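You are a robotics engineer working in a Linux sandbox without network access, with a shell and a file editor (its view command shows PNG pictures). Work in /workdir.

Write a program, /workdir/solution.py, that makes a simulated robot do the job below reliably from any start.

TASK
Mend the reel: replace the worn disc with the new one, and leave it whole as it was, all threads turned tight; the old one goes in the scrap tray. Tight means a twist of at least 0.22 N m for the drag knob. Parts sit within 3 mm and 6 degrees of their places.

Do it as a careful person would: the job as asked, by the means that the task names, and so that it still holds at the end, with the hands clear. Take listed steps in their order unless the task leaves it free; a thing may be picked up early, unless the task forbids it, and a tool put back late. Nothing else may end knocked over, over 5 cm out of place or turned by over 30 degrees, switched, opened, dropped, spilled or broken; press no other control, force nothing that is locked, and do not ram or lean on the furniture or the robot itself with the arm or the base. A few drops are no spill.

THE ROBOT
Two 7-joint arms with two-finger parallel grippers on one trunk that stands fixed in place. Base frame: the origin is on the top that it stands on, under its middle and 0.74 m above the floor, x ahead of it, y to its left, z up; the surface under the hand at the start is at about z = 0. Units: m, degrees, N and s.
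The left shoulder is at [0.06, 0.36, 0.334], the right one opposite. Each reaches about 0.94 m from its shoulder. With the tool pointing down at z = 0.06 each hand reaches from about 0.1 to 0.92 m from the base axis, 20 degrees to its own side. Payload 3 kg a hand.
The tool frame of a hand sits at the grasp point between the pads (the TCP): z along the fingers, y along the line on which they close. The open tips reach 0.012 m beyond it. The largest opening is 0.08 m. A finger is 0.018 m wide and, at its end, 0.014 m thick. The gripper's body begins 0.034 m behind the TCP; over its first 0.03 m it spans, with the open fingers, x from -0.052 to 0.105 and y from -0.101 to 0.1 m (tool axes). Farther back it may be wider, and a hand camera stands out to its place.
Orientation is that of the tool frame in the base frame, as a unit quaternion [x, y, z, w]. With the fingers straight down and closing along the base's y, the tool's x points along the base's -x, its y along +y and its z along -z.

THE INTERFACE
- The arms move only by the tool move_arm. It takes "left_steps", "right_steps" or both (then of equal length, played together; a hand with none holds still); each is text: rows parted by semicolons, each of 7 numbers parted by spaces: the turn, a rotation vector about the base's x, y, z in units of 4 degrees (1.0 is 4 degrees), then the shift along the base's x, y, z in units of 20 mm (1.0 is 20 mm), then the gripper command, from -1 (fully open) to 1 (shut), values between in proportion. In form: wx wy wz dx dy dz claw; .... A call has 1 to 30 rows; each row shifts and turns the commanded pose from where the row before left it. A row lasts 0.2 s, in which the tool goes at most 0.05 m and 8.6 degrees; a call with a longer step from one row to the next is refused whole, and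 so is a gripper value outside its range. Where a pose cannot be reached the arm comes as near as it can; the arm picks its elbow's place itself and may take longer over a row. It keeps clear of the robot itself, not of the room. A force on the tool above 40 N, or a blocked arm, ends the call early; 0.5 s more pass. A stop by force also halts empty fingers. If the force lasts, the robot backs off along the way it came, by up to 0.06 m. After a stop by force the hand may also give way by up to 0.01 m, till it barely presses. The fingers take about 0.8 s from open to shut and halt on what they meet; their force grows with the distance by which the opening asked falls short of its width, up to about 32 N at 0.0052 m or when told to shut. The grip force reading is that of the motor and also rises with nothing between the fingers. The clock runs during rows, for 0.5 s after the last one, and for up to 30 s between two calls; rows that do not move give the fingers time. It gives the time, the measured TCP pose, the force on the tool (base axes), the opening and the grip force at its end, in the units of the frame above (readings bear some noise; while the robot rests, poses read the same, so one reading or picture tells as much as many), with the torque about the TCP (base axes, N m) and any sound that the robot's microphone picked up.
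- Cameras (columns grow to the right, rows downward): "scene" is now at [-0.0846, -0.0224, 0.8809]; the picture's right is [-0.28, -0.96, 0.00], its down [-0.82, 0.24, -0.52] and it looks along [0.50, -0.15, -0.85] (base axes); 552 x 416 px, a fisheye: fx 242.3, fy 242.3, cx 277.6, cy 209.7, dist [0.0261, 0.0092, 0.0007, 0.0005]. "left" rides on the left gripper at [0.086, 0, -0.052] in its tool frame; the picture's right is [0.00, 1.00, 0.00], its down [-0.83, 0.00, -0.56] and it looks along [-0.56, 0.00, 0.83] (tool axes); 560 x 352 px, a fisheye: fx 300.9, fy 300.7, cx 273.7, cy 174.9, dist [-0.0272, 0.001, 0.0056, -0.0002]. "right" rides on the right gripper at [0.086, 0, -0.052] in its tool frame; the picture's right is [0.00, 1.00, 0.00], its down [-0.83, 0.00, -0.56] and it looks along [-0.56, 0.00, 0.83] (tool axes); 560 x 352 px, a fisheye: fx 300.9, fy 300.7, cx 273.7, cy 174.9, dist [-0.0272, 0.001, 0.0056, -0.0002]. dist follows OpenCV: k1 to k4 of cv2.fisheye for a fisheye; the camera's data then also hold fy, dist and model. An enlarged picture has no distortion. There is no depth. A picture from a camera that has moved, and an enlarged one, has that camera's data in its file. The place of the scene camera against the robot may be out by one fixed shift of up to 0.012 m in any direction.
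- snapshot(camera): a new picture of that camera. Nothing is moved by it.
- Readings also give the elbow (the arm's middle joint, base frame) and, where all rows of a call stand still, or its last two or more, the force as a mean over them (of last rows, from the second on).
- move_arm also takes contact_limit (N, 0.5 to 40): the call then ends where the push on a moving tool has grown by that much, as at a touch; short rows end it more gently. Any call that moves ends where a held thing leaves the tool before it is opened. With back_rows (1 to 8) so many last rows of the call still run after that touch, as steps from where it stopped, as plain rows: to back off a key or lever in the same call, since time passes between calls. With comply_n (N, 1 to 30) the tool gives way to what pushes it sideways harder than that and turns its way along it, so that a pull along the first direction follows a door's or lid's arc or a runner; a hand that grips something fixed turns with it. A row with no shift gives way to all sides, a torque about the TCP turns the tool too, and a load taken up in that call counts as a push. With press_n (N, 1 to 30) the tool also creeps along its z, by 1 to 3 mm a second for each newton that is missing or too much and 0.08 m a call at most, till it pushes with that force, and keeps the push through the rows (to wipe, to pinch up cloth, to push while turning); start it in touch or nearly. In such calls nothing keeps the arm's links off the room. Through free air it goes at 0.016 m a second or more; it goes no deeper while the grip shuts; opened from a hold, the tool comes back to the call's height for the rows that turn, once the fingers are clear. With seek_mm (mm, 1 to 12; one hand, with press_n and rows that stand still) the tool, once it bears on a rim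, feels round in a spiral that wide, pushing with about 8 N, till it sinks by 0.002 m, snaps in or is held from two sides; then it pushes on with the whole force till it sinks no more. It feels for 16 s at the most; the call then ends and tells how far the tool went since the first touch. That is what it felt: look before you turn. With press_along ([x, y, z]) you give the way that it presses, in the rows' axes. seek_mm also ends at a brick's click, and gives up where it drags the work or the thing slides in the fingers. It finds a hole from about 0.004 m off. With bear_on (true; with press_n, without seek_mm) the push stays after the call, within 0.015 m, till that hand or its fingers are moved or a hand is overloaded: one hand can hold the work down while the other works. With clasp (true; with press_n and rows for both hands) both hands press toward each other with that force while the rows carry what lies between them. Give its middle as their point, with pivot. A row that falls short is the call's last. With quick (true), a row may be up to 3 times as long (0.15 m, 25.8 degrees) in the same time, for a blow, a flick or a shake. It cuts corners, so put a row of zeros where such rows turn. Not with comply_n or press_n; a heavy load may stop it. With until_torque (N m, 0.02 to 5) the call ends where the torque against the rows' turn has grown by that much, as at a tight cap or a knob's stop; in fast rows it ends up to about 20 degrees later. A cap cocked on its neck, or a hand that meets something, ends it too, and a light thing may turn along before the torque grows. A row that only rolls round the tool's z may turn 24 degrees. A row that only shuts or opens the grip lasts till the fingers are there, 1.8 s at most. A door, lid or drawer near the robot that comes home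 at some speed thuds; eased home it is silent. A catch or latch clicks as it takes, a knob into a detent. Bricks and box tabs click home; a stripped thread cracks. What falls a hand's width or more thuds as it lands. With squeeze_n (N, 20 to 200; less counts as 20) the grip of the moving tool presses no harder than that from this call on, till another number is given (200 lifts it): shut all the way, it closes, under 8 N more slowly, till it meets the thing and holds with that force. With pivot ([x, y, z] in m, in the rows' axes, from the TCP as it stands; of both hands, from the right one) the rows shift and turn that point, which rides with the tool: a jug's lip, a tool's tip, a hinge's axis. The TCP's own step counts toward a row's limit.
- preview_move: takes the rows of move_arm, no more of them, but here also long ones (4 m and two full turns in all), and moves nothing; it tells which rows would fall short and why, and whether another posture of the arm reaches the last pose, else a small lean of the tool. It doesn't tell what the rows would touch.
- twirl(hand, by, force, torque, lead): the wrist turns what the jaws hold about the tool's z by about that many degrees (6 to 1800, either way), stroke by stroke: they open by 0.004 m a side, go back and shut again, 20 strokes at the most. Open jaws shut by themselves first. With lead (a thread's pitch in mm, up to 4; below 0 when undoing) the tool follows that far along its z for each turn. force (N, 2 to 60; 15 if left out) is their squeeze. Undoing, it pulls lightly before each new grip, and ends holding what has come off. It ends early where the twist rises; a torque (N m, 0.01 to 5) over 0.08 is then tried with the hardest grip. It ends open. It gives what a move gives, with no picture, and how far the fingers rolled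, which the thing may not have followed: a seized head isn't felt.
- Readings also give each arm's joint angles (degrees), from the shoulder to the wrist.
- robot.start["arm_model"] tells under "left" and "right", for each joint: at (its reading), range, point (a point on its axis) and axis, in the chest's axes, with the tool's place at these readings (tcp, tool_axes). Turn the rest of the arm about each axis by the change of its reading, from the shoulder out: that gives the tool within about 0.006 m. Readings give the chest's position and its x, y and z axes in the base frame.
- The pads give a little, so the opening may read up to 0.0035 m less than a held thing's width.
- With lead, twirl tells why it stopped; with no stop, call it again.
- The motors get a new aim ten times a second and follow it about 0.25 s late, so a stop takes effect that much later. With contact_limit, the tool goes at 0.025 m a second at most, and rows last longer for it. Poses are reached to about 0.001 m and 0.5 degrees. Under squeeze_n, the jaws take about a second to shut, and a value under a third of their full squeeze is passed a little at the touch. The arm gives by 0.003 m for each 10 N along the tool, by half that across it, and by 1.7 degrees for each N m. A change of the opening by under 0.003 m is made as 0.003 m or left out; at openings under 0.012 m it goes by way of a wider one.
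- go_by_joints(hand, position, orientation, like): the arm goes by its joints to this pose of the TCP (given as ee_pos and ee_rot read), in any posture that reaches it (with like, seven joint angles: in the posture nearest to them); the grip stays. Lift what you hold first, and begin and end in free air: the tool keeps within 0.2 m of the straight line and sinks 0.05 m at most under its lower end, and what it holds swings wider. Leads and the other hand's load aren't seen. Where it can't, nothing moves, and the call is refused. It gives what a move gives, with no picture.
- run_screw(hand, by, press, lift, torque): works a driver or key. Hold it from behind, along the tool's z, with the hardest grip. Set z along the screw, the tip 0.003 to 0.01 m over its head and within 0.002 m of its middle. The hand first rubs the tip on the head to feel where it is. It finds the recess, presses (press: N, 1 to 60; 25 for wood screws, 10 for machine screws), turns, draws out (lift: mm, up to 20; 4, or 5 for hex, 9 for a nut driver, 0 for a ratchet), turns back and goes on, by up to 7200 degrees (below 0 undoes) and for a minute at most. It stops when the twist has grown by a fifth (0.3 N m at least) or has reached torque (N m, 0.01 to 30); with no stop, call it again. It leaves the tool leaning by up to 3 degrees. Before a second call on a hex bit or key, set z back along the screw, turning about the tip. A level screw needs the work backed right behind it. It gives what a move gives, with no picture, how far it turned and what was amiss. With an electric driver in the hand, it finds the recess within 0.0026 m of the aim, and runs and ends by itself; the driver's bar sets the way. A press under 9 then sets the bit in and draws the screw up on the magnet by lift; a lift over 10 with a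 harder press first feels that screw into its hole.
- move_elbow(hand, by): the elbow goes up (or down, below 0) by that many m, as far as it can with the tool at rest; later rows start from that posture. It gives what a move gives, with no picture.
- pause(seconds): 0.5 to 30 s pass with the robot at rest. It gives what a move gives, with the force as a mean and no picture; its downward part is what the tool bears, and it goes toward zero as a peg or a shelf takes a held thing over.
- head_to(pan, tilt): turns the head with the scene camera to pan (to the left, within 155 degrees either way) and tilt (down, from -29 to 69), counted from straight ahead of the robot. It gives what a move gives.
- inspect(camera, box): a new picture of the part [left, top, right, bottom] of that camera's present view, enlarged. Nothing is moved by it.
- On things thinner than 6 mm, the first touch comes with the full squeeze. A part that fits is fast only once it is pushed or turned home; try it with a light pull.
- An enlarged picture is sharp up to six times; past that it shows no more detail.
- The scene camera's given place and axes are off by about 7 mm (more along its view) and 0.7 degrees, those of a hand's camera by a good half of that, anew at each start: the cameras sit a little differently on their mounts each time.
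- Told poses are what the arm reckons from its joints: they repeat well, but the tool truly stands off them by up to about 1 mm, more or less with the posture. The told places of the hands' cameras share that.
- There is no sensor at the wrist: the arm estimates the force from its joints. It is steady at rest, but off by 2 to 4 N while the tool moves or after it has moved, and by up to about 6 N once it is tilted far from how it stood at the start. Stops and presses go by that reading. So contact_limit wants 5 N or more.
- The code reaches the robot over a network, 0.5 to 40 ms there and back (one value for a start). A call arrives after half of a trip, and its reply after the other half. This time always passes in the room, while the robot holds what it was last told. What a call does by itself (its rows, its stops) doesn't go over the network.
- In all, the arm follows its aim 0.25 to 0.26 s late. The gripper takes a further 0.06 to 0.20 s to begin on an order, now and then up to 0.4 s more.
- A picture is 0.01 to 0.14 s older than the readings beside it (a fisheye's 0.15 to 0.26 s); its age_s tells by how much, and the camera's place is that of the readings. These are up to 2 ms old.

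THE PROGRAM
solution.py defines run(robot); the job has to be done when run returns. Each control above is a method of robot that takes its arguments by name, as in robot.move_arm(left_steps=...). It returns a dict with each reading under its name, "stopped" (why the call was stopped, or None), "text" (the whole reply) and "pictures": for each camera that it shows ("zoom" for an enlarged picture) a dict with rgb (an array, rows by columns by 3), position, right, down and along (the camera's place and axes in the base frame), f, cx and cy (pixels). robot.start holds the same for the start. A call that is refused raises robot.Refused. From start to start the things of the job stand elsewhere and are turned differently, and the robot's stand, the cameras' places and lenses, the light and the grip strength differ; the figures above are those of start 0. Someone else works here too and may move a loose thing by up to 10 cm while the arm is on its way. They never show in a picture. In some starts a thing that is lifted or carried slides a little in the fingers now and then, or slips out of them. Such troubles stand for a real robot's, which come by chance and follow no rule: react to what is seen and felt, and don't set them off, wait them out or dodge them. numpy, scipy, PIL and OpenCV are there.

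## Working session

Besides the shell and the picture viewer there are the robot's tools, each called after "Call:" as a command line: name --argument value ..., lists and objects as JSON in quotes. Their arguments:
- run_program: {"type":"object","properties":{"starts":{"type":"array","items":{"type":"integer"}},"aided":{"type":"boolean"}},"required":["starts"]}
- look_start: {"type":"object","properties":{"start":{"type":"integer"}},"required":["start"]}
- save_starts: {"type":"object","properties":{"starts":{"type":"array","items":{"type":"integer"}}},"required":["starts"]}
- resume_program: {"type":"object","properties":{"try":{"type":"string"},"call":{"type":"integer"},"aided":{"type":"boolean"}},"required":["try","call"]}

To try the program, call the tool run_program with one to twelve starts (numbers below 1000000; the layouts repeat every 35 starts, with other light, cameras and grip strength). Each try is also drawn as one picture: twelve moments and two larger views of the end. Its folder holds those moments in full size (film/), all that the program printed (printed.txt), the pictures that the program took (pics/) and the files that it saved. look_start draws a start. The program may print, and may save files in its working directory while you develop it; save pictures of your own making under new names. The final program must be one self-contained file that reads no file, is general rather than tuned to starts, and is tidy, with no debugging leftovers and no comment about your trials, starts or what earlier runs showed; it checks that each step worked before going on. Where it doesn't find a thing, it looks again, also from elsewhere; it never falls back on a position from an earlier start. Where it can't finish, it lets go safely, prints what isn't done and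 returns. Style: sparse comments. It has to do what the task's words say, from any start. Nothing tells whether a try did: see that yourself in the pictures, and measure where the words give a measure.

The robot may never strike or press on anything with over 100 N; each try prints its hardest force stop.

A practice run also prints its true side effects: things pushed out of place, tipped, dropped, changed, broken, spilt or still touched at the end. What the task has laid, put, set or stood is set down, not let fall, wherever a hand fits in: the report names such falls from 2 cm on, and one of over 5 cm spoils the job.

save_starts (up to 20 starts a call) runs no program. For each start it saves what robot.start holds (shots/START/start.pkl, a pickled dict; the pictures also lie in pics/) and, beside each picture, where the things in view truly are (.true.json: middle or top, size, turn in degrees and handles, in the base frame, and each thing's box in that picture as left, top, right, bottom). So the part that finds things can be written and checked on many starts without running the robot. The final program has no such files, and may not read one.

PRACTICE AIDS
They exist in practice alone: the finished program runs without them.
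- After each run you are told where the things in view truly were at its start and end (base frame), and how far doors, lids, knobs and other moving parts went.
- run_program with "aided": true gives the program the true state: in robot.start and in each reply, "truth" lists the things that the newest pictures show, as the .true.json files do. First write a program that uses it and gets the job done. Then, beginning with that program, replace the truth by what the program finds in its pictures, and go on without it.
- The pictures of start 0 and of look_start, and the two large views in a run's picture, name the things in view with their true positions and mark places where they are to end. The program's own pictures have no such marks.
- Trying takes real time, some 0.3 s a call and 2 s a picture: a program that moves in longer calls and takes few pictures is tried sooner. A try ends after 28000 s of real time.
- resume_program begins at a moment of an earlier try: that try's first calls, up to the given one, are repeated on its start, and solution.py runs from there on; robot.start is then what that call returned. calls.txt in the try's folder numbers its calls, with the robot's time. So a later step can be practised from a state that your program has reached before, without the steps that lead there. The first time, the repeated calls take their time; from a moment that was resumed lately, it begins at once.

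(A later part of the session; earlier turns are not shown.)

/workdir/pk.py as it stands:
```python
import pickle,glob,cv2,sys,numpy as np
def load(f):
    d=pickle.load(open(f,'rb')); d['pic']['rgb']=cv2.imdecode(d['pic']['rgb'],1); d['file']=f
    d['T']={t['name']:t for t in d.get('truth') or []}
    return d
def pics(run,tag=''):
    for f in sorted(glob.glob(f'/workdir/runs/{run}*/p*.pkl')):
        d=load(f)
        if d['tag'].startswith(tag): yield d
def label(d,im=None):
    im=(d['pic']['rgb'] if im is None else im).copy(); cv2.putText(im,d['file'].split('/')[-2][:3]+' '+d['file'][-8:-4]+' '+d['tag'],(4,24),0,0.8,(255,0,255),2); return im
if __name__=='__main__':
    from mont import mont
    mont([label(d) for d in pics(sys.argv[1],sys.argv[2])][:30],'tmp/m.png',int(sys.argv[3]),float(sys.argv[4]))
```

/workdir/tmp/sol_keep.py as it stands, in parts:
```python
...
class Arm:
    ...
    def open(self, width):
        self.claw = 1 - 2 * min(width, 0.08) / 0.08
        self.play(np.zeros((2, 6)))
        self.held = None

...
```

```bash
cd /workdir && for n in 2 3 5 6 8 9 11 13 14 18; do echo $n $(cat runs/017_start$n/printed.txt | head -1) $(grep -c . runs/017_start$n/log.txt); done; grep -v TRUTH runs/017_start5/log.txt | grep -v preview | grep -v inspect | cut -c1-210 | awk '/STAGE worn/{f=1} f' | head -75
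```

```text
2 TROUBLE 147 the left arm finds no clear way 224
3 TROUBLE 211 jam 330
5 430
6 TROUBLE 123 the spool left the fingers 185
8 TROUBLE 102 lift 152
9 TROUBLE 190 jam 289
11 TROUBLE 141 the left arm finds no clear way 219
13 TROUBLE 205 jam 315
14 402
18 TROUBLE 86 the brass collar left the fingers 126
>> STAGE worn
#135 move_ l 2r t254.5 [0.4799 -0.1998 0.1007] [90.2 0.0 0.0] F[0.3 -0.3 -0.8] Tz-0.07 o0.0598 g0.1 
#137 move_ l 15r t258.8 [0.2288 -0.0583 0.1451] [145.4 34.6 0.0] F[-0.5 -0.2 -0.5] Tz0.12 o0.0598 g0.1 
#139 move_ l 29r contact_limit=8 t265.2 [0.2288 -0.0597 0.0454] [145.3 34.7 0.1] F[-2.3 -1.8 1.3] Tz0.0 o0.0596 g0.1 
>> lower True
#140 move_ l 3r squeeze_n=30 t266.7 [0.2292 -0.0592 0.0453] [145.4 34.8 0.3] F[-1.5 -1.0 1.3] Tz0.02 o0.0524 g28.6 
>> inhand gripped worn disc [3.9, 0.0] foot -0.8 tilt 0 yaw 171 err [-0.1, 0.1, 0.8]
#142 move_ l 22r contact_limit=15 t271.7 [0.2288 -0.0592 0.1463] [145.4 34.8 0.3] F[-0.9 -0.8 0.1] Tz-0.05 o0.0522 g28.7 
>> inhand lifted worn disc [4.4, 0.4] foot -0.8 tilt 0 yaw 171 err [-0.5, 0.1, 0.8]
#145 move_ l 7r t275.8 [0.229 -0.0599 0.2602] [145.4 31.9 0.4] F[-1.1 0.0 1.0] Tz0.02 o0.0522 g28.7 
#146 go_by l hand=left position=[0.22927660817715598 -0.05929430574540419 0.26] orientation=[0.6864921236302183 0.6864921236302183 0.1694950270470291 -0.16949502704702907] like=[-6.594973894875434 43.1924361884
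#148 move_ l 15r t281.1 [0.1189 0.1693 0.0766] [90.0 34.9 0.1] F[-1.8 -1.3 0.1] Tz0.15 o0.0522 g28.8 
#149 snapshot camera=left 
#150 move_ l 4r contact_limit=8 t283.7 [0.1182 0.1686 0.0305] [90.0 35.0 0.2] F[-0.4 -1.1 0.8] Tz0.21 o0.0522 g28.3 
>> inhand carried worn disc [4.4, 0.2] foot -1.0 tilt 0 yaw 171 err [-0.2, 0.4, 0.0]
#152 move_ l 15r contact_limit=5 t286.8 [0.1177 0.1685 0.0211] [90.0 35.0 0.2] F[-0.9 0.5 0.3] Tz0.09 o0.0522 g29.1 stopped in row 13 (left hand): the force on the tool changed by as much as was asked; the comm
>> down worn disc 0.6
#153 move_ l 2r t287.9 [0.118 0.1683 0.021] [89.9 35.0 0.1] F[-1.2 0.4 1.1] Tz0.04 o0.0612 g0.1 
#154 move_ l 8r t290.1 [0.1181 0.1686 0.0814] [90.0 34.9 0.1] F[-0.9 -1.9 1.0] Tz0.13 o0.0612 g0.1 
#155 snapshot camera=left 
#156 move_ l 2r t291.2 [0.1182 0.1686 0.0813] [89.6 35.1 -0.3] F[-0.9 0.3 0.4] Tz0.16 o0.0671 g0.0 
#158 move_ l 30r t298.6 [0.3444 -0.1497 0.077] [133.0 35.3 -0.1] F[-1.9 -0.3 0.2] Tz0.04 o0.0671 g0.1 
#159 move_ l 1r t299.3 [0.3445 -0.1495 0.0772] [132.8 35.2 -0.1] F[-1.8 -0.3 0.1] Tz0.05 o0.0671 g0.1 
#161 move_ l 19r contact_limit=8 t303.7 [0.3444 -0.1491 0.0172] [132.8 35.2 -0.1] F[-0.8 -1.7 -0.7] Tz-0.04 o0.0671 g0.0 
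>> lower True
#162 move_ l 3r squeeze_n=30 t305.4 [0.3444 -0.1491 0.0172] [132.9 35.2 0.0] F[-1.0 -1.8 -0.6] Tz-0.04 o0.0529 g28.2 
>> inhand gripped new disc [4.6, 0.4] foot -0.7 tilt 0 yaw -150 err [-0.3, -0.2, 0.7]
#164 move_ l 8r t307.6 [0.345 -0.1495 0.0772] [132.9 35.2 0.0] F[-0.5 -0.4 -0.9] Tz0.0 o0.0529 g28.3 
>> inhand lifted new disc [4.6, -0.2] foot -0.7 tilt 0 yaw -150 err [0.1, -0.3, 0.4]
#167 move_ l 13r t311.8 [0.2289 -0.059 0.1458] [144.9 34.9 -0.4] F[-0.6 -0.9 -0.6] Tz0.03 o0.0529 g28.9 
>> inhand carried new disc [4.9, -0.2] foot -1.3 tilt 0 yaw -150 err [-0.2, 0.1, 0.2]
#169 move_ l 7r contact_limit=8 t313.8 [0.2296 -0.0588 0.1269] [144.9 34.9 -0.4] F[-0.8 -1.5 0.0] Tz-0.07 o0.0529 g29.1 
#170 move_ l 30r contact_limit=7 t320.1 [0.2294 -0.0592 0.0449] [144.9 34.9 -0.3] F[0.0 -0.8 1.7] Tz0.05 o0.0529 g28.5 stopped in row 29 (left hand): the force on the tool changed by as much as was asked; the c
>> fit new disc [0.1, 0.1, 0.4]
>> inhand seated new disc [4.0, 0.2] foot -0.4 tilt 0 yaw -150 err [0.0, 0.0, 0.0]
#172 move_ l 2r t321.3 [0.2288 -0.0598 0.0453] [144.9 35.0 -0.2] F[-3.8 -2.5 0.8] Tz0.08 o0.0594 g0.1 
#173 move_ l 12r t324.2 [0.2288 -0.059 0.1449] [145.2 35.0 0.2] F[-0.8 -0.2 0.3] Tz-0.05 o0.0599 g0.1 
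#175 move_ l 2r t325.6 [0.2288 -0.0591 0.1448] [145.2 35.1 0.2] F[-0.8 -0.2 0.2] Tz-0.04 o0.0459 g0.1 
#177 move_ l 17r t330.2 [0.4793 -0.2001 0.0994] [180.0 -0.1 0.2] F[1.8 0.3 -0.3] Tz0.04 o0.0459 g0.0 
#179 move_ l 18r contact_limit=8 t334.4 [0.4807 -0.1991 0.0395] [180.0 -0.1 0.2] F[-2.0 -2.9 0.2] Tz0.07 o0.0459 g0.1 
>> lower True
#180 move_ l 3r squeeze_n=30 t336.1 [0.4807 -0.1992 0.0395] [180.0 -0.1 0.2] F[-1.8 -2.6 0.5] Tz0.09 o0.0322 g30.1 
>> inhand gripped spool [0.7, -0.2] foot 0.0 tilt 0 yaw -180 err [0.7, -0.2, 0.0]
#182 move_ l 8r t338.3 [0.4799 -0.1991 0.0992] [180.0 -0.1 0.2] F[-1.4 -1.2 -1.5] Tz-0.01 o0.0322 g30.0 
>> inhand lifted spool [-0.1, -0.1] foot 0.3 tilt 0 yaw 180 err [-0.0, -0.0, -0.1]
#185 move_ l 30r t346.1 [0.3287 -0.1134 0.1689] [45.0 0.2 0.1] F[-0.4 -0.1 -1.4] Tz0.04 o0.0322 g30.1 
#186 move_ l 5r t347.6 [0.2267 -0.0572 0.169] [45.0 0.1 0.0] F[-2.1 -1.6 -0.8] Tz0.0 o0.0322 g29.6 
>> inhand carried spool [0.4, -0.1] foot -0.5 tilt 0 yaw 180 err [0.4, -0.1, 0.3]
#188 move_ l 7r contact_limit=8 t349.6 [0.2267 -0.0571 0.1492] [45.0 0.1 -0.1] F[-2.1 -1.5 -0.1] Tz0.01 o0.0322 g30.1 
#189 move_ l 27r contact_limit=7 t355.4 [0.2265 -0.0567 0.078] [45.0 0.1 -0.1] F[-0.6 1.5 -2.4] Tz0.0 o0.0322 g30.3 stopped in row 27 (left hand): the force on the tool changed by as much as was asked; the comm
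>> fit spool [0.5, 0.3, 0.5]
>> inhand seated spool [0.1, -0.6] foot -0.5 tilt 0 yaw 180 err [0.0, 0.0, 0.0]
#191 move_ l 2r t356.6 [0.2266 -0.0568 0.0779] [45.0 0.1 0.0] F[-0.5 1.5 -0.5] Tz0.0 o0.0392 g0.0 
#192 move_ l 11r t359.3 [0.2258 -0.0568 0.1688] [45.0 0.1 0.0] F[-3.1 -2.1 0.4] Tz0.0 o0.0392 g0.0 
#194 move_ l 2r t360.3 [0.2259 -0.0568 0.1688] [45.0 0.1 0.0] F[-3.1 -2.1 0.5] Tz-0.01 o0.0392 g0.0 
#196 move_ l 9r t364.1 [0.2827 -0.1588 0.2602] [45.0 0.1 -0.1] F[-0.7 0.2 1.0] Tz0.02 o0.0392 g0.1 
#197 go_by l hand=left position=[0.39173627328251565 -0.23173946219370878 0.20024888398613344] orientation=[1.0 0.0 0.0 0.0] like=[61.509366217115556 30.34222645989519 -0.9208556752146911 95.49005965848528 0.57
#199 move_ l 8r t369.4 [0.3394 -0.2599 0.0744] [-0.0 -0.1 0.2] F[-0.6 0.2 -0.3] Tz0.03 o0.0392 g0.0 
#201 move_ l 19r contact_limit=8 t373.8 [0.3396 -0.2598 0.0137] [-0.0 -0.1 0.2] F[-1.9 -2.5 1.8] Tz0.01 o0.0392 g0.1 
>> lower True
#202 move_ l 3r squeeze_n=30 t375.5 [0.3401 -0.2597 0.0136] [0.1 -0.1 0.2] F[-1.3 -0.3 -0.1] Tz-0.06 o0.0241 g28.7 
>> inhand gripped crank [-1.1, -0.3] foot 0.2 tilt 0 yaw 0 err [0.1, 0.3, -0.2]
#204 move_ l 8r t377.7 [0.34 -0.2594 0.074] [0.1 -0.1 0.2] F[-2.4 -0.6 -0.6] Tz-0.01 o0.0241 g28.8 
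>> inhand lifted crank [-1.0, -0.6] foot -0.2 tilt 0 yaw 0 err [0.0, 0.3, 0.1]
#207 move_ l 21r t383.3 [0.2263 -0.0572 0.1433] [-45.0 -0.1 0.0] F[-2.0 0.2 -0.3] Tz-0.04 o0.0241 g28.2 
>> inhand carried crank [-0.4, -0.1] foot 0.5 tilt 0 yaw 0 err [0.1, -0.1, 0.3]
#209 move_ l 7r contact_limit=8 t385.3 [0.2265 -0.0575 0.1236] [-45.0 -0.1 0.0] F[-0.7 -1.6 -0.4] Tz0.06 o0.0241 g28.5 
#210 move_ l 14r contact_limit=7 t388.5 [0.2263 -0.0575 0.0917] [-45.0 -0.1 0.0] F[-1.9 0.1 -0.9] Tz-0.09 o0.0241 g29.1 stopped in row 13 (left hand): the force on the tool changed by as much as was asked; the 
>> fit crank [0.3, -0.5, -0.1]
>> inhand seated crank [-0.6, 0.1] foot 0.1 tilt 0 yaw 0 err [0.0, 0.0, 0.0]
#212 move_ l 2r t389.6 [0.2263 -0.0575 0.0916] [-45.0 -0.1 0.0] F[-1.6 -0.3 -1.3] Tz-0.09 o0.0311 g0.1 
#213 move_ l 7r t391.6 [0.2255 -0.0563 0.1428] [-45.0 -0.1 0.0] F[-0.8 -0.3 -1.4] Tz-0.03 o0.0311 g0.1 
#215 move_ l 2r t392.5 [0.2255 -0.0563 0.1428] [-45.0 -0.1 0.0] F[-0.8 -0.2 -1.4] Tz-0.04 o0.0342 g0.1 
#217 move_ l 29r t399.6 [0.4194 -0.119 0.0733] [-89.8 -0.1 0.1] F[-1.9 -0.2 -0.3] Tz-0.01 o0.0342 g0.1 
#219 move_ l 17r contact_limit=8 t403.6 [0.4201 -0.1208 0.0137] [-89.8 -0.1 0.1] F[-1.8 -0.8 0.5] Tz-0.02 o0.0342 g0.0 
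```

```bash
cd /workdir && cat layouts.json | python3 -c "
import json,sys,numpy as np
L=json.load(sys.stdin); L=list(L.values()) if isinstance(L,dict) else L
def loc(r,p):
    a=np.radians(r[2]+90); d=np.array(p[:2])-r[:2]; return np.round([d@[np.cos(a),np.sin(a)],d@[-np.sin(a),np.cos(a)]],2).tolist()
for i,l in enumerate(L): print(i,'reel',l['reel'],'disc',l['disc'][:2],loc(l['reel'],l['disc']),'tray',l['tray'][:2],loc(l['reel'],l['tray']),'leaf',loc(l['reel'],l['leaf']),l['leaf'][2]-l['reel'][2])
"
```

```text
0 reel [0.22, -0.15, -90.0] disc [0.069, -0.168] [-0.15, -0.02] tray [0.102, 0.154] [-0.12, 0.3] leaf [0.25, -0.02] -5.0
1 reel [0.32, -0.2, -90.0] disc [0.301, -0.385] [-0.02, -0.18] tray [0.214, -0.006] [-0.11, 0.19] leaf [0.26, 0.1] -5.0
2 reel [0.297, -0.127, -45.0] disc [0.462, -0.243] [0.03, -0.2] tray [0.144, 0.111] [0.06, 0.28] leaf [0.23, -0.06] 7.0
3 reel [0.22, -0.1, -90.0] disc [0.263, -0.276] [0.04, -0.18] tray [0.133, 0.118] [-0.09, 0.22] leaf [0.21, -0.06] -3.0
4 reel [0.17, -0.05, -90.0] disc [0.246, -0.245] [0.08, -0.2] tray [0.063, 0.164] [-0.11, 0.21] leaf [0.27, -0.06] -8.0
5 reel [0.226, -0.057, -45.0] disc [0.342, -0.146] [0.02, -0.14] tray [0.108, 0.183] [0.09, 0.25] leaf [0.27, -0.09] 1.0
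6 reel [0.27, -0.05, -90.0] disc [0.242, -0.196] [-0.03, -0.15] tray [0.129, 0.121] [-0.14, 0.17] leaf [0.24, 0.02] -8.0
7 reel [0.22, -0.1, -90.0] disc [0.039, -0.213] [-0.18, -0.11] tray [0.079, 0.172] [-0.14, 0.27] leaf [0.28, -0.09] 8.0
8 reel [0.297, -0.127, -45.0] disc [0.267, -0.296] [-0.14, -0.1] tray [0.103, 0.065] [-0.0, 0.27] leaf [0.24, 0.12] -2.0
9 reel [0.27, -0.15, -90.0] disc [0.302, -0.419] [0.03, -0.27] tray [0.242, 0.05] [-0.03, 0.2] leaf [0.24, -0.13] -3.0
10 reel [0.226, -0.057, -45.0] disc [0.319, -0.186] [-0.03, -0.16] tray [0.024, 0.165] [0.01, 0.3] leaf [0.26, 0.0] -1.0
11 reel [0.226, -0.127, -45.0] disc [0.364, -0.214] [0.04, -0.16] tray [0.133, 0.045] [0.06, 0.19] leaf [0.26, 0.06] -5.0
12 reel [0.22, -0.1, -90.0] disc [0.232, -0.284] [0.01, -0.18] tray [0.108, 0.152] [-0.11, 0.25] leaf [0.27, 0.11] -5.0
13 reel [0.32, -0.2, -90.0] disc [0.273, -0.346] [-0.05, -0.15] tray [0.264, 0.033] [-0.06, 0.23] leaf [0.24, -0.02] -12.0
14 reel [0.297, -0.127, -45.0] disc [0.342, -0.276] [-0.07, -0.14] tray [0.105, 0.095] [0.02, 0.29] leaf [0.27, 0.0] 1.0
15 reel [0.297, -0.127, -45.0] disc [0.291, -0.336] [-0.15, -0.14] tray [0.113, 0.152] [0.07, 0.33] leaf [0.28, 0.05] -9.0
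16 reel [0.226, -0.057, -45.0] disc [0.356, -0.165] [0.02, -0.17] tray [0.074, 0.165] [0.05, 0.26] leaf [0.28, -0.0] -3.0
17 reel [0.226, -0.057, -45.0] disc [0.39, -0.141] [0.06, -0.18] tray [0.005, 0.197] [0.02, 0.34] leaf [0.27, 0.01] 11.0
18 reel [0.32, -0.2, -90.0] disc [0.149, -0.209] [-0.17, -0.01] tray [0.278, -0.021] [-0.04, 0.18] leaf [0.22, 0.01] -4.0
19 reel [0.17, -0.15, -90.0] disc [0.288, -0.399] [0.12, -0.25] tray [0.149, 0.125] [-0.02, 0.28] leaf [0.29, 0.08] 1.0
```

View /workdir/runs/017_start5/film.png

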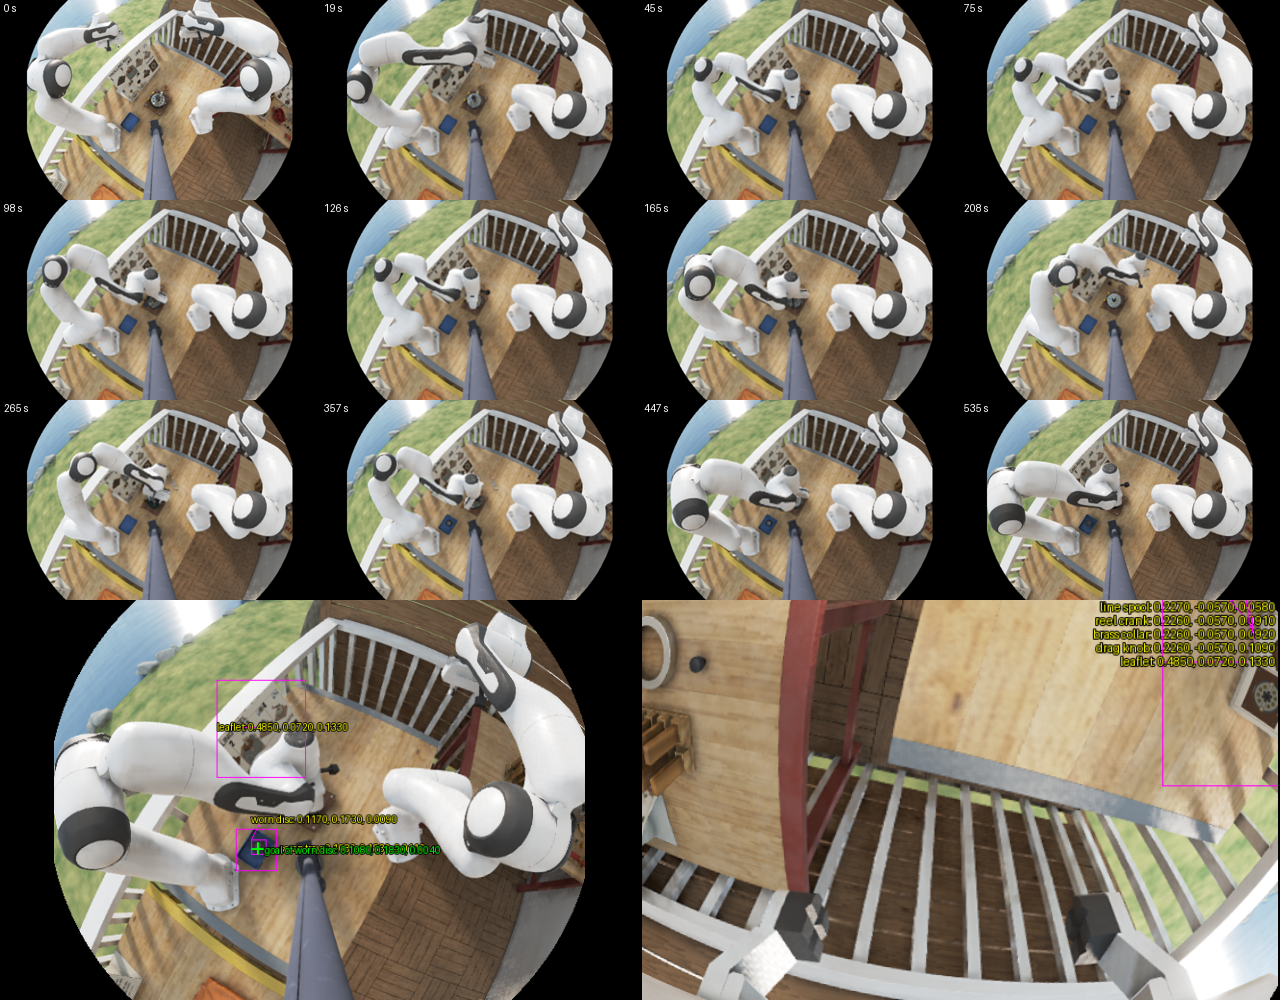

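```bash
cd /workdir && grep -v preview runs/017_start5/log.txt | grep -v inspect | cut -c1-230 | awk '/STAGE screw/{f=1} f' | head -60; python3 pk.py 017_start5 '' 6 0.4; python3 - <<'E'
import pk,glob
for f in sorted(glob.glob('/workdir/runs/017_start5/p*.pkl'))[:8]:
    d=pk.load(f); print(d['tag'],d['pic']['rgb'].shape,{k:v for k,v in d['pic'].items() if k!='rgb'})
E
```

```text
>> STAGE screw
#247 move_ l 13r contact_limit=5 t451.1 [0.2263 -0.0566 0.1243] [149.8 -0.1 -0.1] F[-1.0 -1.4 0.2] Tz0.03 o0.0398 g28.4 stopped in row 8 (left hand): the force on the tool changed by as much as was asked; the commanded pose now li
      TRUTH drag knob [0.226, -0.057, 0.115] y-150.0 t0
>> inhand seated drag knob [0.1, 0.5] foot 0.2 tilt 0 yaw 60 err [0.0, 0.0, 0.0]
#249 move_ l 2r t452.1 [0.2263 -0.0566 0.1243] [149.8 -0.1 -0.1] F[-0.9 2.5 3.5] Tz0.01 o0.0398 g28.4 
#250 move_ l 10r until_torque=0.3 t454.6 [0.2264 -0.0564 0.1237] [-89.8 -0.1 -0.1] F[-2.2 4.8 3.4] Tz0.04 o0.0398 g28.2 
      TRUTH drag knob [0.226, -0.057, 0.115] y-30.0 t0
#251 move_ l 2r t456.1 [0.2263 -0.0564 0.1236] [-89.8 0.0 -0.2] F[-2.7 0.2 -0.8] Tz0.01 o0.0536 g0.1 
#252 move_ l 11r t458.9 [0.2266 -0.0577 0.1236] [150.6 0.2 -0.1] F[-2.5 -0.8 -0.1] Tz0.01 o0.0536 g0.0 
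#253 move_ l 3r squeeze_n=25 t460.6 [0.2267 -0.0569 0.1232] [150.2 0.1 0.1] F[1.3 -0.4 -1.2] Tz-0.03 o0.0398 g21.5 
#254 move_ l 10r until_torque=0.3 t463.1 [0.2262 -0.0561 0.1228] [-89.9 0.2 0.0] F[-0.5 2.6 1.3] Tz-0.04 o0.0398 g22.2 
      TRUTH drag knob [0.226, -0.057, 0.114] y90.0 t0
#255 move_ l 2r t464.6 [0.2259 -0.0576 0.1221] [-89.9 0.2 0.0] F[-0.6 -0.8 -0.4] Tz0.06 o0.0538 g0.1 
#256 move_ l 11r t467.4 [0.2259 -0.057 0.1228] [150.7 -0.1 0.0] F[-1.6 0.8 0.0] Tz-0.12 o0.0538 g0.1 
#257 move_ l 3r squeeze_n=25 t469.3 [0.2262 -0.0565 0.1228] [150.3 0.0 0.1] F[-0.8 4.0 1.5] Tz0.01 o0.0398 g21.4 
#258 move_ l 10r until_torque=0.3 t472.2 [0.2262 -0.0569 0.122] [-89.7 -0.2 -0.0] F[3.1 2.0 0.6] Tz-0.07 o0.0398 g21.9 
      TRUTH drag knob [0.226, -0.057, 0.113] y-150.0 t0
#259 move_ l 2r t473.8 [0.2262 -0.0568 0.1219] [-89.7 -0.2 -0.0] F[-0.7 -1.0 0.0] Tz-0.03 o0.0538 g0.0 
#260 move_ l 11r t476.5 [0.2257 -0.0569 0.1217] [150.2 0.1 0.1] F[-0.9 -1.8 1.1] Tz0.03 o0.0538 g0.0 
#261 move_ l 3r squeeze_n=25 t478.4 [0.226 -0.0566 0.1216] [150.2 0.1 0.2] F[-0.1 2.1 0.9] Tz0.03 o0.0398 g21.6 
#262 move_ l 10r until_torque=0.3 t481.4 [0.2263 -0.0565 0.121] [-90.2 0.0 0.2] F[1.9 4.9 1.5] Tz0.03 o0.0398 g21.9 
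      TRUTH drag knob [0.226, -0.057, 0.113] y-30.0 t0
#263 move_ l 2r t482.9 [0.2263 -0.0565 0.121] [-90.0 0.0 0.2] F[1.1 0.7 0.6] Tz0.02 o0.0538 g0.1 
#264 move_ l 11r t485.7 [0.2254 -0.0569 0.1209] [150.3 0.2 0.2] F[-0.4 -0.5 -0.3] Tz0.08 o0.0538 g0.1 
#265 move_ l 3r squeeze_n=25 t487.4 [0.2258 -0.0563 0.1211] [150.1 0.2 0.3] F[-1.0 3.0 1.0] Tz0.03 o0.0398 g21.7 
#266 move_ l 10r until_torque=0.3 t489.9 [0.2262 -0.057 0.1206] [-90.1 0.2 0.2] F[-0.3 -1.1 0.3] Tz-0.1 o0.0398 g22.6 
      TRUTH drag knob [0.226, -0.057, 0.112] y90.0 t0
#267 move_ l 2r t491.2 [0.2262 -0.057 0.1205] [-90.0 0.2 0.2] F[-0.9 -1.6 0.1] Tz-0.06 o0.0538 g0.0 
#268 move_ l 11r t494.0 [0.2263 -0.0573 0.1209] [150.5 -0.1 0.3] F[-0.4 -0.9 -1.2] Tz-0.06 o0.0538 g0.2 
#269 move_ l 3r squeeze_n=25 t495.9 [0.2266 -0.0569 0.1209] [150.2 0.2 0.2] F[-0.5 1.8 0.5] Tz-0.09 o0.0398 g21.7 
#270 move_ l 10r until_torque=0.3 t500.0 [0.2264 -0.0558 0.12] [-90.0 0.2 0.1] F[-1.6 1.8 -0.1] Tz-0.05 o0.0398 g21.7 
      TRUTH drag knob [0.226, -0.057, 0.111] y-150.0 t0
#271 move_ l 2r t501.2 [0.2259 -0.0569 0.12] [-90.0 0.2 0.1] F[-0.5 -0.1 0.1] Tz-0.03 o0.0538 g0.1 
      TRUTH drag knob [0.226, -0.057, 0.111] y-151.0 t0
#272 move_ l 11r t503.9 [0.226 -0.0576 0.12] [150.3 -0.2 0.1] F[-0.5 -0.4 0.6] Tz-0.06 o0.0538 g0.1 
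#273 move_ l 3r squeeze_n=25 t505.8 [0.2263 -0.0567 0.12] [150.2 0.3 0.2] F[-0.9 2.3 -0.9] Tz-0.02 o0.0398 g21.8 
      TRUTH drag knob [0.226, -0.057, 0.111] y-150.0 t0
#274 move_ l 10r until_torque=0.3 t508.4 [0.2264 -0.0565 0.119] [-89.9 0.2 0.1] F[-0.9 1.6 1.4] Tz0.11 o0.0398 g21.8 
      TRUTH drag knob [0.226, -0.057, 0.111] y-30.0 t0
#275 move_ l 2r t509.5 [0.226 -0.0575 0.1192] [-89.9 0.2 0.1] F[-2.3 -1.1 0.4] Tz0.03 o0.0538 g0.0 
#276 move_ l 11r t512.2 [0.226 -0.0568 0.1192] [150.3 -0.1 0.1] F[-1.7 -0.9 0.6] Tz0.04 o0.0538 g0.1 
#277 move_ l 3r squeeze_n=25 t514.1 [0.2262 -0.0565 0.1192] [150.2 0.1 0.2] F[-1.8 -1.3 1.2] Tz0.02 o0.0398 g21.3 
#278 move_ l 10r until_torque=0.3 t516.7 [0.2264 -0.0566 0.1184] [-90.2 -0.1 0.2] F[-1.9 1.7 0.8] Tz0.05 o0.0398 g21.4 
      TRUTH drag knob [0.226, -0.057, 0.11] y90.0 t0
#279 move_ l 2r t517.8 [0.2264 -0.0566 0.1184] [-90.2 -0.1 0.2] F[-1.9 1.3 0.8] Tz0.07 o0.0538 g0.0 
#280 move_ l 11r t520.5 [0.2261 -0.057 0.1189] [150.5 0.1 0.1] F[-1.7 -0.1 0.9] Tz0.01 o0.0538 g0.1 
#281 move_ l 3r squeeze_n=25 t522.3 [0.2264 -0.0564 0.1188] [150.2 0.2 0.2] F[0.1 3.0 0.4] Tz-0.01 o0.0398 g22.1 
#282 move_ l 30r until_torque=0.3 t529.9 [0.2264 -0.0564 0.1182] [-84.5 0.1 0.3] F[-3.7 5.1 4.1] Tz-0.25 o0.0398 g21.4 stopped in row 30 (left hand): the torque grew by the amount asked; the commanded pose is now the measured one
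      TRUTH brass collar [0.226, -0.057, 0.092] y-98.0 t0; drag knob [0.226, -0.057, 0.109] y-145.0 t0
#283 move_ l 3r t531.0 [0.2264 -0.0564 0.1182] [-84.3 0.1 0.2] F[-3.5 3.3 2.3] Tz0.0 o0.0398 g21.8 
#284 move_ l 2r t532.3 [0.2264 -0.0564 0.1182] [-84.3 0.1 0.2] F[-2.7 1.6 0.2] Tz-0.02 o0.0538 g0.0 
#285 move_ l 3r t533.5 [0.2264 -0.0564 0.1182] [-84.3 0.1 0.2] F[-2.7 1.6 0.2] Tz-0.02 o0.0538 g0.0 
#286 move_ l 4r t534.8 [0.2258 -0.0567 0.1683] [-84.3 0.1 0.2] F[-0.5 -2.1 0.3] Tz0.11 o0.0538 g0.1 
scene (416, 552, 3) {'position': array([-0.0989, -0.0164,  0.8684]), 'right': array([-0.259 , -0.9659,  0.    ]), 'down': array([-0.9002,  0.2414, -0.3624]), 'along': array([ 0.35  , -0.0939, -0.932 ]), 'f': 242.3, 'cx': 277.6, 'cy': 209.7, 'fy': 242.3, 'dist': array([0.0261, 0.0092, 0.0007, 0.0005]), 'model': 'fisheye', 'age_s': 0.192}
overview0 (552, 552, 3) {'position': array([-0.0989, -0.0164,  0.8684]), 'right': array([-0.259 , -0.9659,  0.    ]), 'down': array([-0.9002,  0.2414, -0.3624]), 'along': array([ 0.35  , -0.0939, -0.932 ]), 'f': 446.5, 'cx': 274.8, 'cy': 275.0, 'age_s': 0.199}
overview (552, 552, 3) {'position': array([-0.0989, -0.0164,  0.8684]), 'right': array([-0.2591, -0.9658,  0.    ]), 'down': array([-0.9002,  0.2415, -0.3624]), 'along': array([ 0.35  , -0.0939, -0.932 ]), 'f': 446.5, 'cx': 274.8, 'cy': 275.0, 'age_s': 0.204}
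reel (552, 552, 3) {'position': array([-0.0989, -0.0164,  0.8684]), 'right': array([-0.2591, -0.9659,  0.    ]), 'down': array([-0.9002,  0.2415, -0.3624]), 'along': array([ 0.35  , -0.0939, -0.932 ]), 'f': 1176.4, 'cx': 273.7, 'cy': 274.3, 'age_s': 0.178}
calib (560, 560, 3) {'position': array([0.1647, 0.003 , 0.2124]), 'right': array([0.7037, 0.7105, 0.0013]), 'down': array([ 0.5863, -0.5818,  0.5638]), 'along': array([ 0.4013, -0.3959, -0.8259]), 'f': 554.6, 'cx': 279.0, 'cy': 292.0, 'age_s': 0.222}
calib (560, 560, 3) {'position': array([ 0.3092, -0.0347,  0.2426]), 'right': array([ 0.2594, -0.9657,  0.0045]), 'down': array([-0.7989, -0.2119,  0.5628]), 'along': array([-0.5427, -0.1496, -0.8265]), 'f': 554.6, 'cx': 279.0, 'cy': 292.0, 'age_s': 0.237}
calib (560, 560, 3) {'position': array([ 0.2031, -0.1414,  0.2021]), 'right': array([-9.664e-01,  2.572e-01, -2.000e-04]), 'down': array([0.2124, 0.7987, 0.563 ]), 'along': array([ 0.1449,  0.544 , -0.8265]), 'f': 554.6, 'cx': 279.0, 'cy': 292.0, 'age_s': 0.229}
lifted drag knob (560, 560, 3) {'position': array([0.1656, 0.0036, 0.2012]), 'right': array([0.709 , 0.7052, 0.0052]), 'down': array([ 0.5819, -0.5892,  0.5607]), 'along': array([ 0.3984, -0.3944, -0.8281]), 'f': 568.7, 'cx': 279.0, 'cy': 137.2, 'age_s': 0.244}
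```

View /workdir/tmp/m.png

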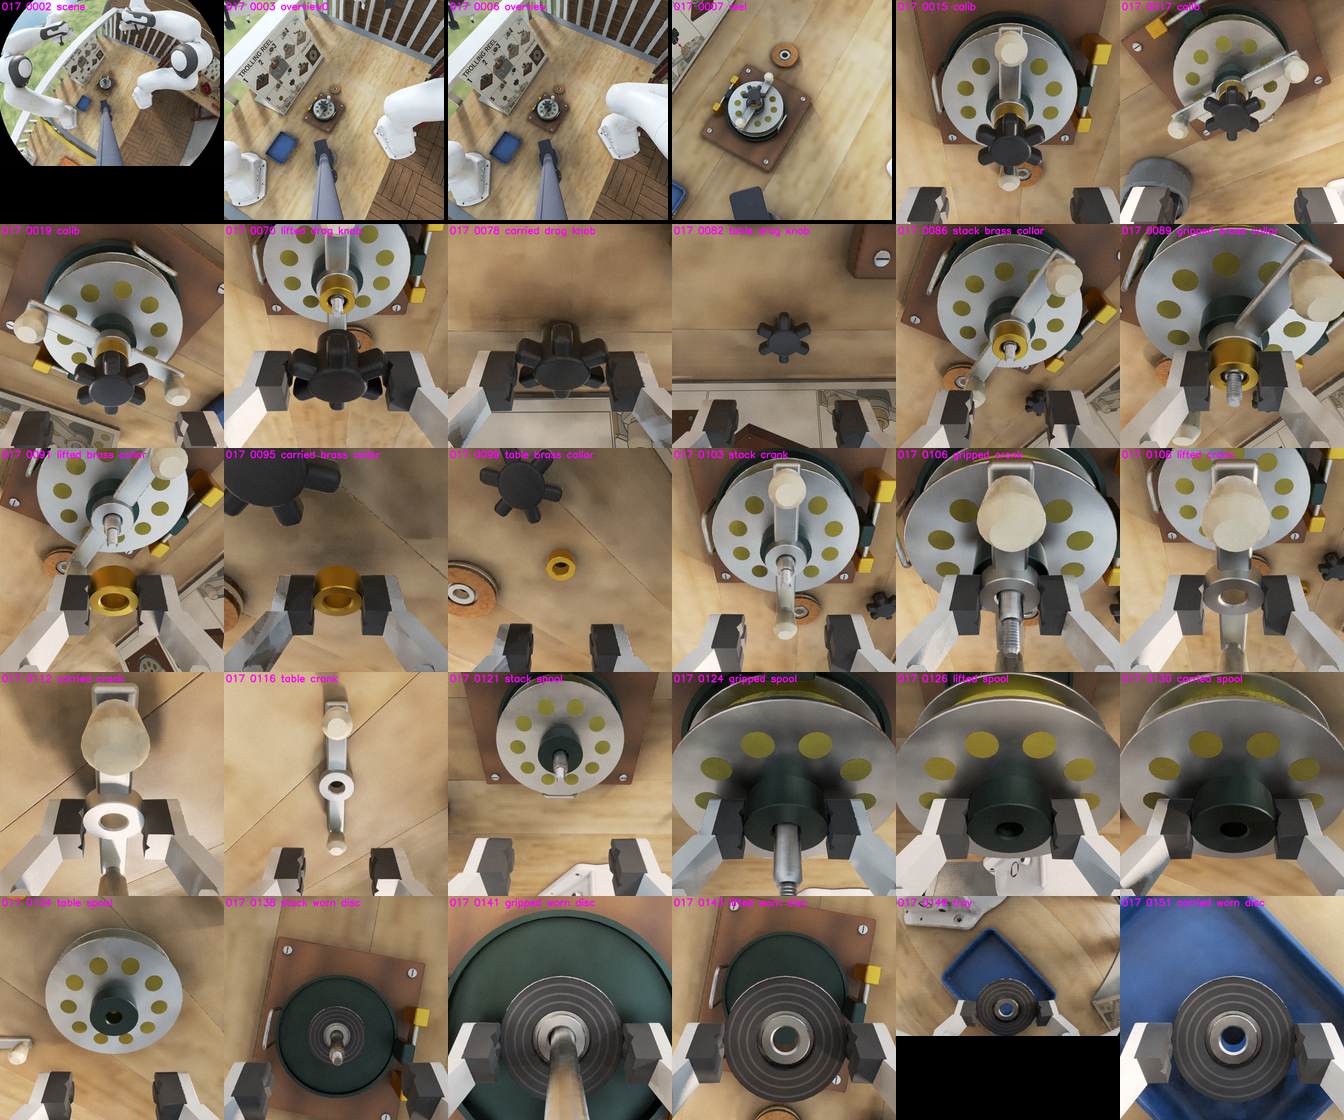

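```bash
cd /workdir && for n in 3 9 13; do grep -v TRUTH runs/017_start$n/log.txt | grep -v preview | grep -v inspect | cut -c1-190 | tail -18 | awk 'NR<9 || NR>15'; echo; done; tail -12 runs/017_start14/log.txt | cut -c1-220; grep -h -o "stopped[^;]*" runs/0*/log.txt | sed 's/[0-9.]\+/N/g' | sort | uniq -c | sort -rn | head -20
```

```text
#199 move_ l 30r t392.4 [0.3203 -0.0712 0.3229] [0.0 -0.2 0.0] F[-0.1 -0.1 -1.7] Tz0.02 o0.0322 g30.6 stops so far: 2 the hardest at 126 N
#200 move_ l 9r t394.8 [0.2196 -0.1004 0.169] [0.0 -0.2 0.0] F[-0.7 0.5 -2.4] Tz0.0 o0.0322 g30.4 stops so far: 2 the hardest at 126 N
>> inhand carried spool [0.4, 0.4] foot -4.5 tilt 0 yaw -180 err [-0.2, -0.2, 0.3]
#202 move_ l 7r contact_limit=8 t396.8 [0.2202 -0.1 0.1491] [0.0 -0.3 0.0] F[-0.6 -0.6 -2.0] Tz-0.06 o0.0322 g30.7 stops so far: 2 the hardest at 126 N
#203 move_ l 27r contact_limit=7 t402.2 [0.2202 -0.1002 0.0828] [0.0 -0.3 0.0] F[-0.3 -0.1 -1.8] Tz-0.02 o0.0322 g30.0 stops so far: 2 the hardest at 126 N | stopped in row 25 (left hand): t
>> fit spool [0.2, -0.2, 5.3]
#204 move_ l 8r press_n=8 press_along=[0 0 -1] t404.4 [0.2202 -0.1003 0.0823] [-0.1 -0.1 0.0] F[-1.9 0.1 5.8] Tz-0.04 o0.0322 g30.3 stops so far: 2 the hardest at 126 N
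#205 move_ l 4r contact_limit=7 t405.2 [0.2202 -0.1002 0.0825] [0.0 -0.2 0.0] F[-0.3 0.5 -2.3] Tz0.0 o0.0322 g30.5 stops so far: 2 the hardest at 126 N | stopped in row 2 (left hand): the fo
#210 move_ l 8r press_n=8 press_along=[0 0 -1] t413.5 [0.2198 -0.1004 0.0819] [-0.1 0.3 0.2] F[-2.5 -1.4 3.9] Tz0.01 o0.0322 g30.6 stops so far: 2 the hardest at 126 N
>> inhand jam spool [1.2, 0.4] foot -4.4 tilt 0 yaw 180 err [0.0, 0.0, 0.0]
>> TROUBLE jam

>> inhand lifted spool [-0.8, 0.1] foot 0.2 tilt 0 yaw 108 err [0.2, -0.1, -0.1]
#179 move_ l 26r t336.6 [0.2703 -0.1501 0.1682] [179.8 0.2 -0.1] F[-0.3 -0.4 -3.6] Tz0.08 o0.0321 g28.9 
>> inhand carried spool [-0.7, -0.1] foot -2.7 tilt 0 yaw 108 err [0.1, -0.0, -0.2]
#181 move_ l 7r contact_limit=8 t338.6 [0.2704 -0.1501 0.1492] [179.8 0.1 -0.1] F[-1.4 -0.2 -2.7] Tz0.08 o0.0322 g29.0 
#182 move_ l 27r contact_limit=7 t344.3 [0.2701 -0.1504 0.0806] [179.8 0.1 -0.1] F[-1.1 0.7 -3.7] Tz0.14 o0.0322 g28.7 stopped in row 26 (left hand): the force on the tool changed by as much
>> fit spool [0.1, -0.4, 3.1]
#183 move_ l 8r press_n=8 press_along=[0 0 -1] t346.4 [0.27 -0.1505 0.0805] [179.8 0.1 -0.1] F[-3.3 2.7 7.4] Tz0.17 o0.0322 g29.2 
#184 move_ l 4r contact_limit=7 t347.4 [0.27 -0.1505 0.0805] [180.0 0.0 0.1] F[-1.0 0.6 -2.9] Tz0.04 o0.0322 g28.9 stopped in row 3 (left hand): the force on the tool changed by as much as w
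#189 move_ l 8r press_n=8 press_along=[0 0 -1] t355.9 [0.2699 -0.1505 0.0798] [179.9 0.0 0.0] F[-4.9 4.5 6.9] Tz-0.03 o0.0322 g28.9 
>> inhand jam spool [-0.1, -0.5] foot -2.3 tilt 0 yaw 108 err [0.0, 0.0, 0.0]
>> TROUBLE jam

>> inhand lifted spool [0.5, 0.1] foot 0.1 tilt 0 yaw 72 err [-0.2, 0.1, -0.1]
#194 move_ l 18r t353.0 [0.3199 -0.2007 0.1685] [-179.8 -0.0 0.2] F[0.1 0.3 -1.5] Tz0.07 o0.0321 g28.0 
>> inhand carried spool [-0.1, 0.3] foot -5.0 tilt 0 yaw 72 err [-0.0, -0.3, 0.0]
#196 move_ l 7r contact_limit=8 t354.9 [0.3203 -0.1996 0.1502] [-179.8 -0.0 0.2] F[-0.9 -0.6 -0.9] Tz0.21 o0.0321 g27.3 
#197 move_ l 27r contact_limit=7 t360.4 [0.3206 -0.1999 0.0832] [-179.8 -0.0 0.2] F[1.1 1.0 -1.8] Tz0.09 o0.0321 g27.8 stopped in row 25 (left hand): the force on the tool changed by as much
>> fit spool [0.6, 0.1, 5.7]
#198 move_ l 8r press_n=8 press_along=[0 0 -1] t362.5 [0.3207 -0.2003 0.0831] [-179.8 -0.0 0.0] F[0.8 4.1 6.7] Tz0.06 o0.0321 g27.7 
#199 move_ l 5r contact_limit=7 t363.5 [0.3207 -0.2004 0.0831] [-179.8 -0.0 0.1] F[0.7 0.6 0.4] Tz0.08 o0.0321 g27.7 stopped in row 2 (left hand): the force on the tool changed by as much as
#204 move_ l 8r press_n=8 press_along=[0 0 -1] t371.9 [0.3206 -0.2004 0.0828] [179.7 0.1 -0.1] F[-1.0 3.2 7.7] Tz0.07 o0.0321 g28.4 
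>> inhand jam spool [0.6, -0.4] foot -5.3 tilt 0 yaw 72 err [0.0, 0.0, 0.0]
>> TROUBLE jam

#253 move_ l 10r until_torque=0.3 t465.1 [0.2962 -0.127 0.1223] [-59.9 -0.2 -0.3] F[-3.7 0.4 -2.1] Tz0.02 o0.0398 g21.7 
      TRUTH drag knob [0.297, -0.127, 0.113] y179.0 t0
#254 move_ l 2r t466.3 [0.2971 -0.1269 0.1213] [-59.7 -0.2 -0.1] F[1.0 1.8 -1.6] Tz-0.01 o0.0539 g0.0 
#255 move_ l 11r t469.0 [0.2969 -0.1269 0.1217] [-179.3 -0.2 0.1] F[0.4 0.4 -1.5] Tz-0.12 o0.0539 g0.1 
#256 move_ l 3r squeeze_n=25 t470.9 [0.2972 -0.127 0.1217] [-179.9 -0.1 -0.0] F[-0.1 0.8 -1.3] Tz-0.2 o0.0398 g21.7 
#257 move_ l 10r until_torque=0.3 t474.6 [0.2958 -0.127 0.1211] [0.2 -0.1 -0.2] F[-0.1 1.2 -1.1] Tz0.1 o0.0399 g22.4 stopped in row 8 (left hand): the torque grew by the amount asked; the commanded pose is now the measur
      TRUTH drag knob [0.297, -0.127, 0.113] y-1.0 t0
#258 move_ l 3r t475.7 [0.2958 -0.127 0.1211] [0.2 -0.1 -0.2] F[0.3 1.2 -1.5] Tz0.02 o0.0399 g21.5 
#259 move_ l 2r t476.9 [0.2958 -0.127 0.121] [0.2 -0.1 -0.2] F[0.5 1.7 -1.6] Tz0.07 o0.0539 g0.0 
#260 move_ l 3r t478.0 [0.2958 -0.127 0.121] [0.2 -0.1 -0.2] F[0.4 1.7 -1.6] Tz0.06 o0.0539 g0.1 
#261 move_ l 4r t479.3 [0.2958 -0.1267 0.171] [0.2 0.0 -0.1] F[0.8 0.3 -2.8] Tz-0.08 o0.0539 g0.1 
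#262 inspect camera=left box=[144, 40, 404, 300] 
    186 stopped=None pics=[]
    100 stopped in row N (left hand): the force on the tool changed by as much as was asked
     30 stopped=None pics=['zoom']
     26 stopped in row N (left hand): the force on the tool passed its limit at N N (the readings are from after the stop)
     20 stopped=None pics=['left']
      4 stopped in row N (left hand): the held thing left the tool
      3 stopped=stopped in row N (left hand): the force on the tool changed by as much as was asked
      3 stopped in row N (left hand): the torque grew by the amount asked
      1 stopped=None pics=['scene']
      1 stopped=None pics=['right']
      1 stopped in row N (left hand): it sank and bears again or is held from two sides
      1 stopped (left hand): the force on the tool passed its limit at N N (the readings are from after the stop)
```

```bash
cd /workdir && df -h . | tail -1; du -sh runs; python3 --version; grep -l twirl runs/*/calls.txt; grep -h -A1 twirl runs/00*/log.txt runs/00*/printed.txt 2>/dev/null | cut -c1-420 | head -8; python3 - <<'E'
import pickle,numpy as np
P=np.array([[*s['left_ee_pos'],*s['right_ee_pos']] for s in (pickle.load(open(f'/workdir/shots/{n}/start.pkl','rb')) for n in range(20))])
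print(P.min(0),P.max(0))
s=pickle.load(open('/workdir/shots/0/start.pkl','rb')); print(s['pictures'].keys(), s.keys())
E
mkdir -p old && cp -r src aided.py dev.py fake.py old/
```

```text
/dev/vda        252G  2.0G   80G   3% /
562M	runs
Python 3.13.15
runs/003_start6/calls.txt
#25 twirl {'hand': 'left', 'by': -1800, 'lead': -1.5, 'force': 20}
   stopped=None pics=[]
[ 0.4837 -0.0493  0.299   0.3209 -0.5532  0.3015] [ 0.6183  0.2042  0.3965  0.5737 -0.2474  0.4061]
dict_keys(['scene', 'right', 'left']) dict_keys(['stopped', 'text', 'time_s', 'left_ee_pos', 'left_ee_rot', 'left_ft_force', 'left_ft_torque', 'left_opening', 'left_gripper_force', 'left_joint angles', 'left_elbow', 'right_ee_pos', 'right_ee_rot', 'right_ft_force', 'right_ft_torque', 'right_opening', 'right_gripper_force', 'right_joint angles', 'right_elbow', 'chest position', 'chest axes', 'head pan, tilt', 'pictures', 'arm_model'])
```

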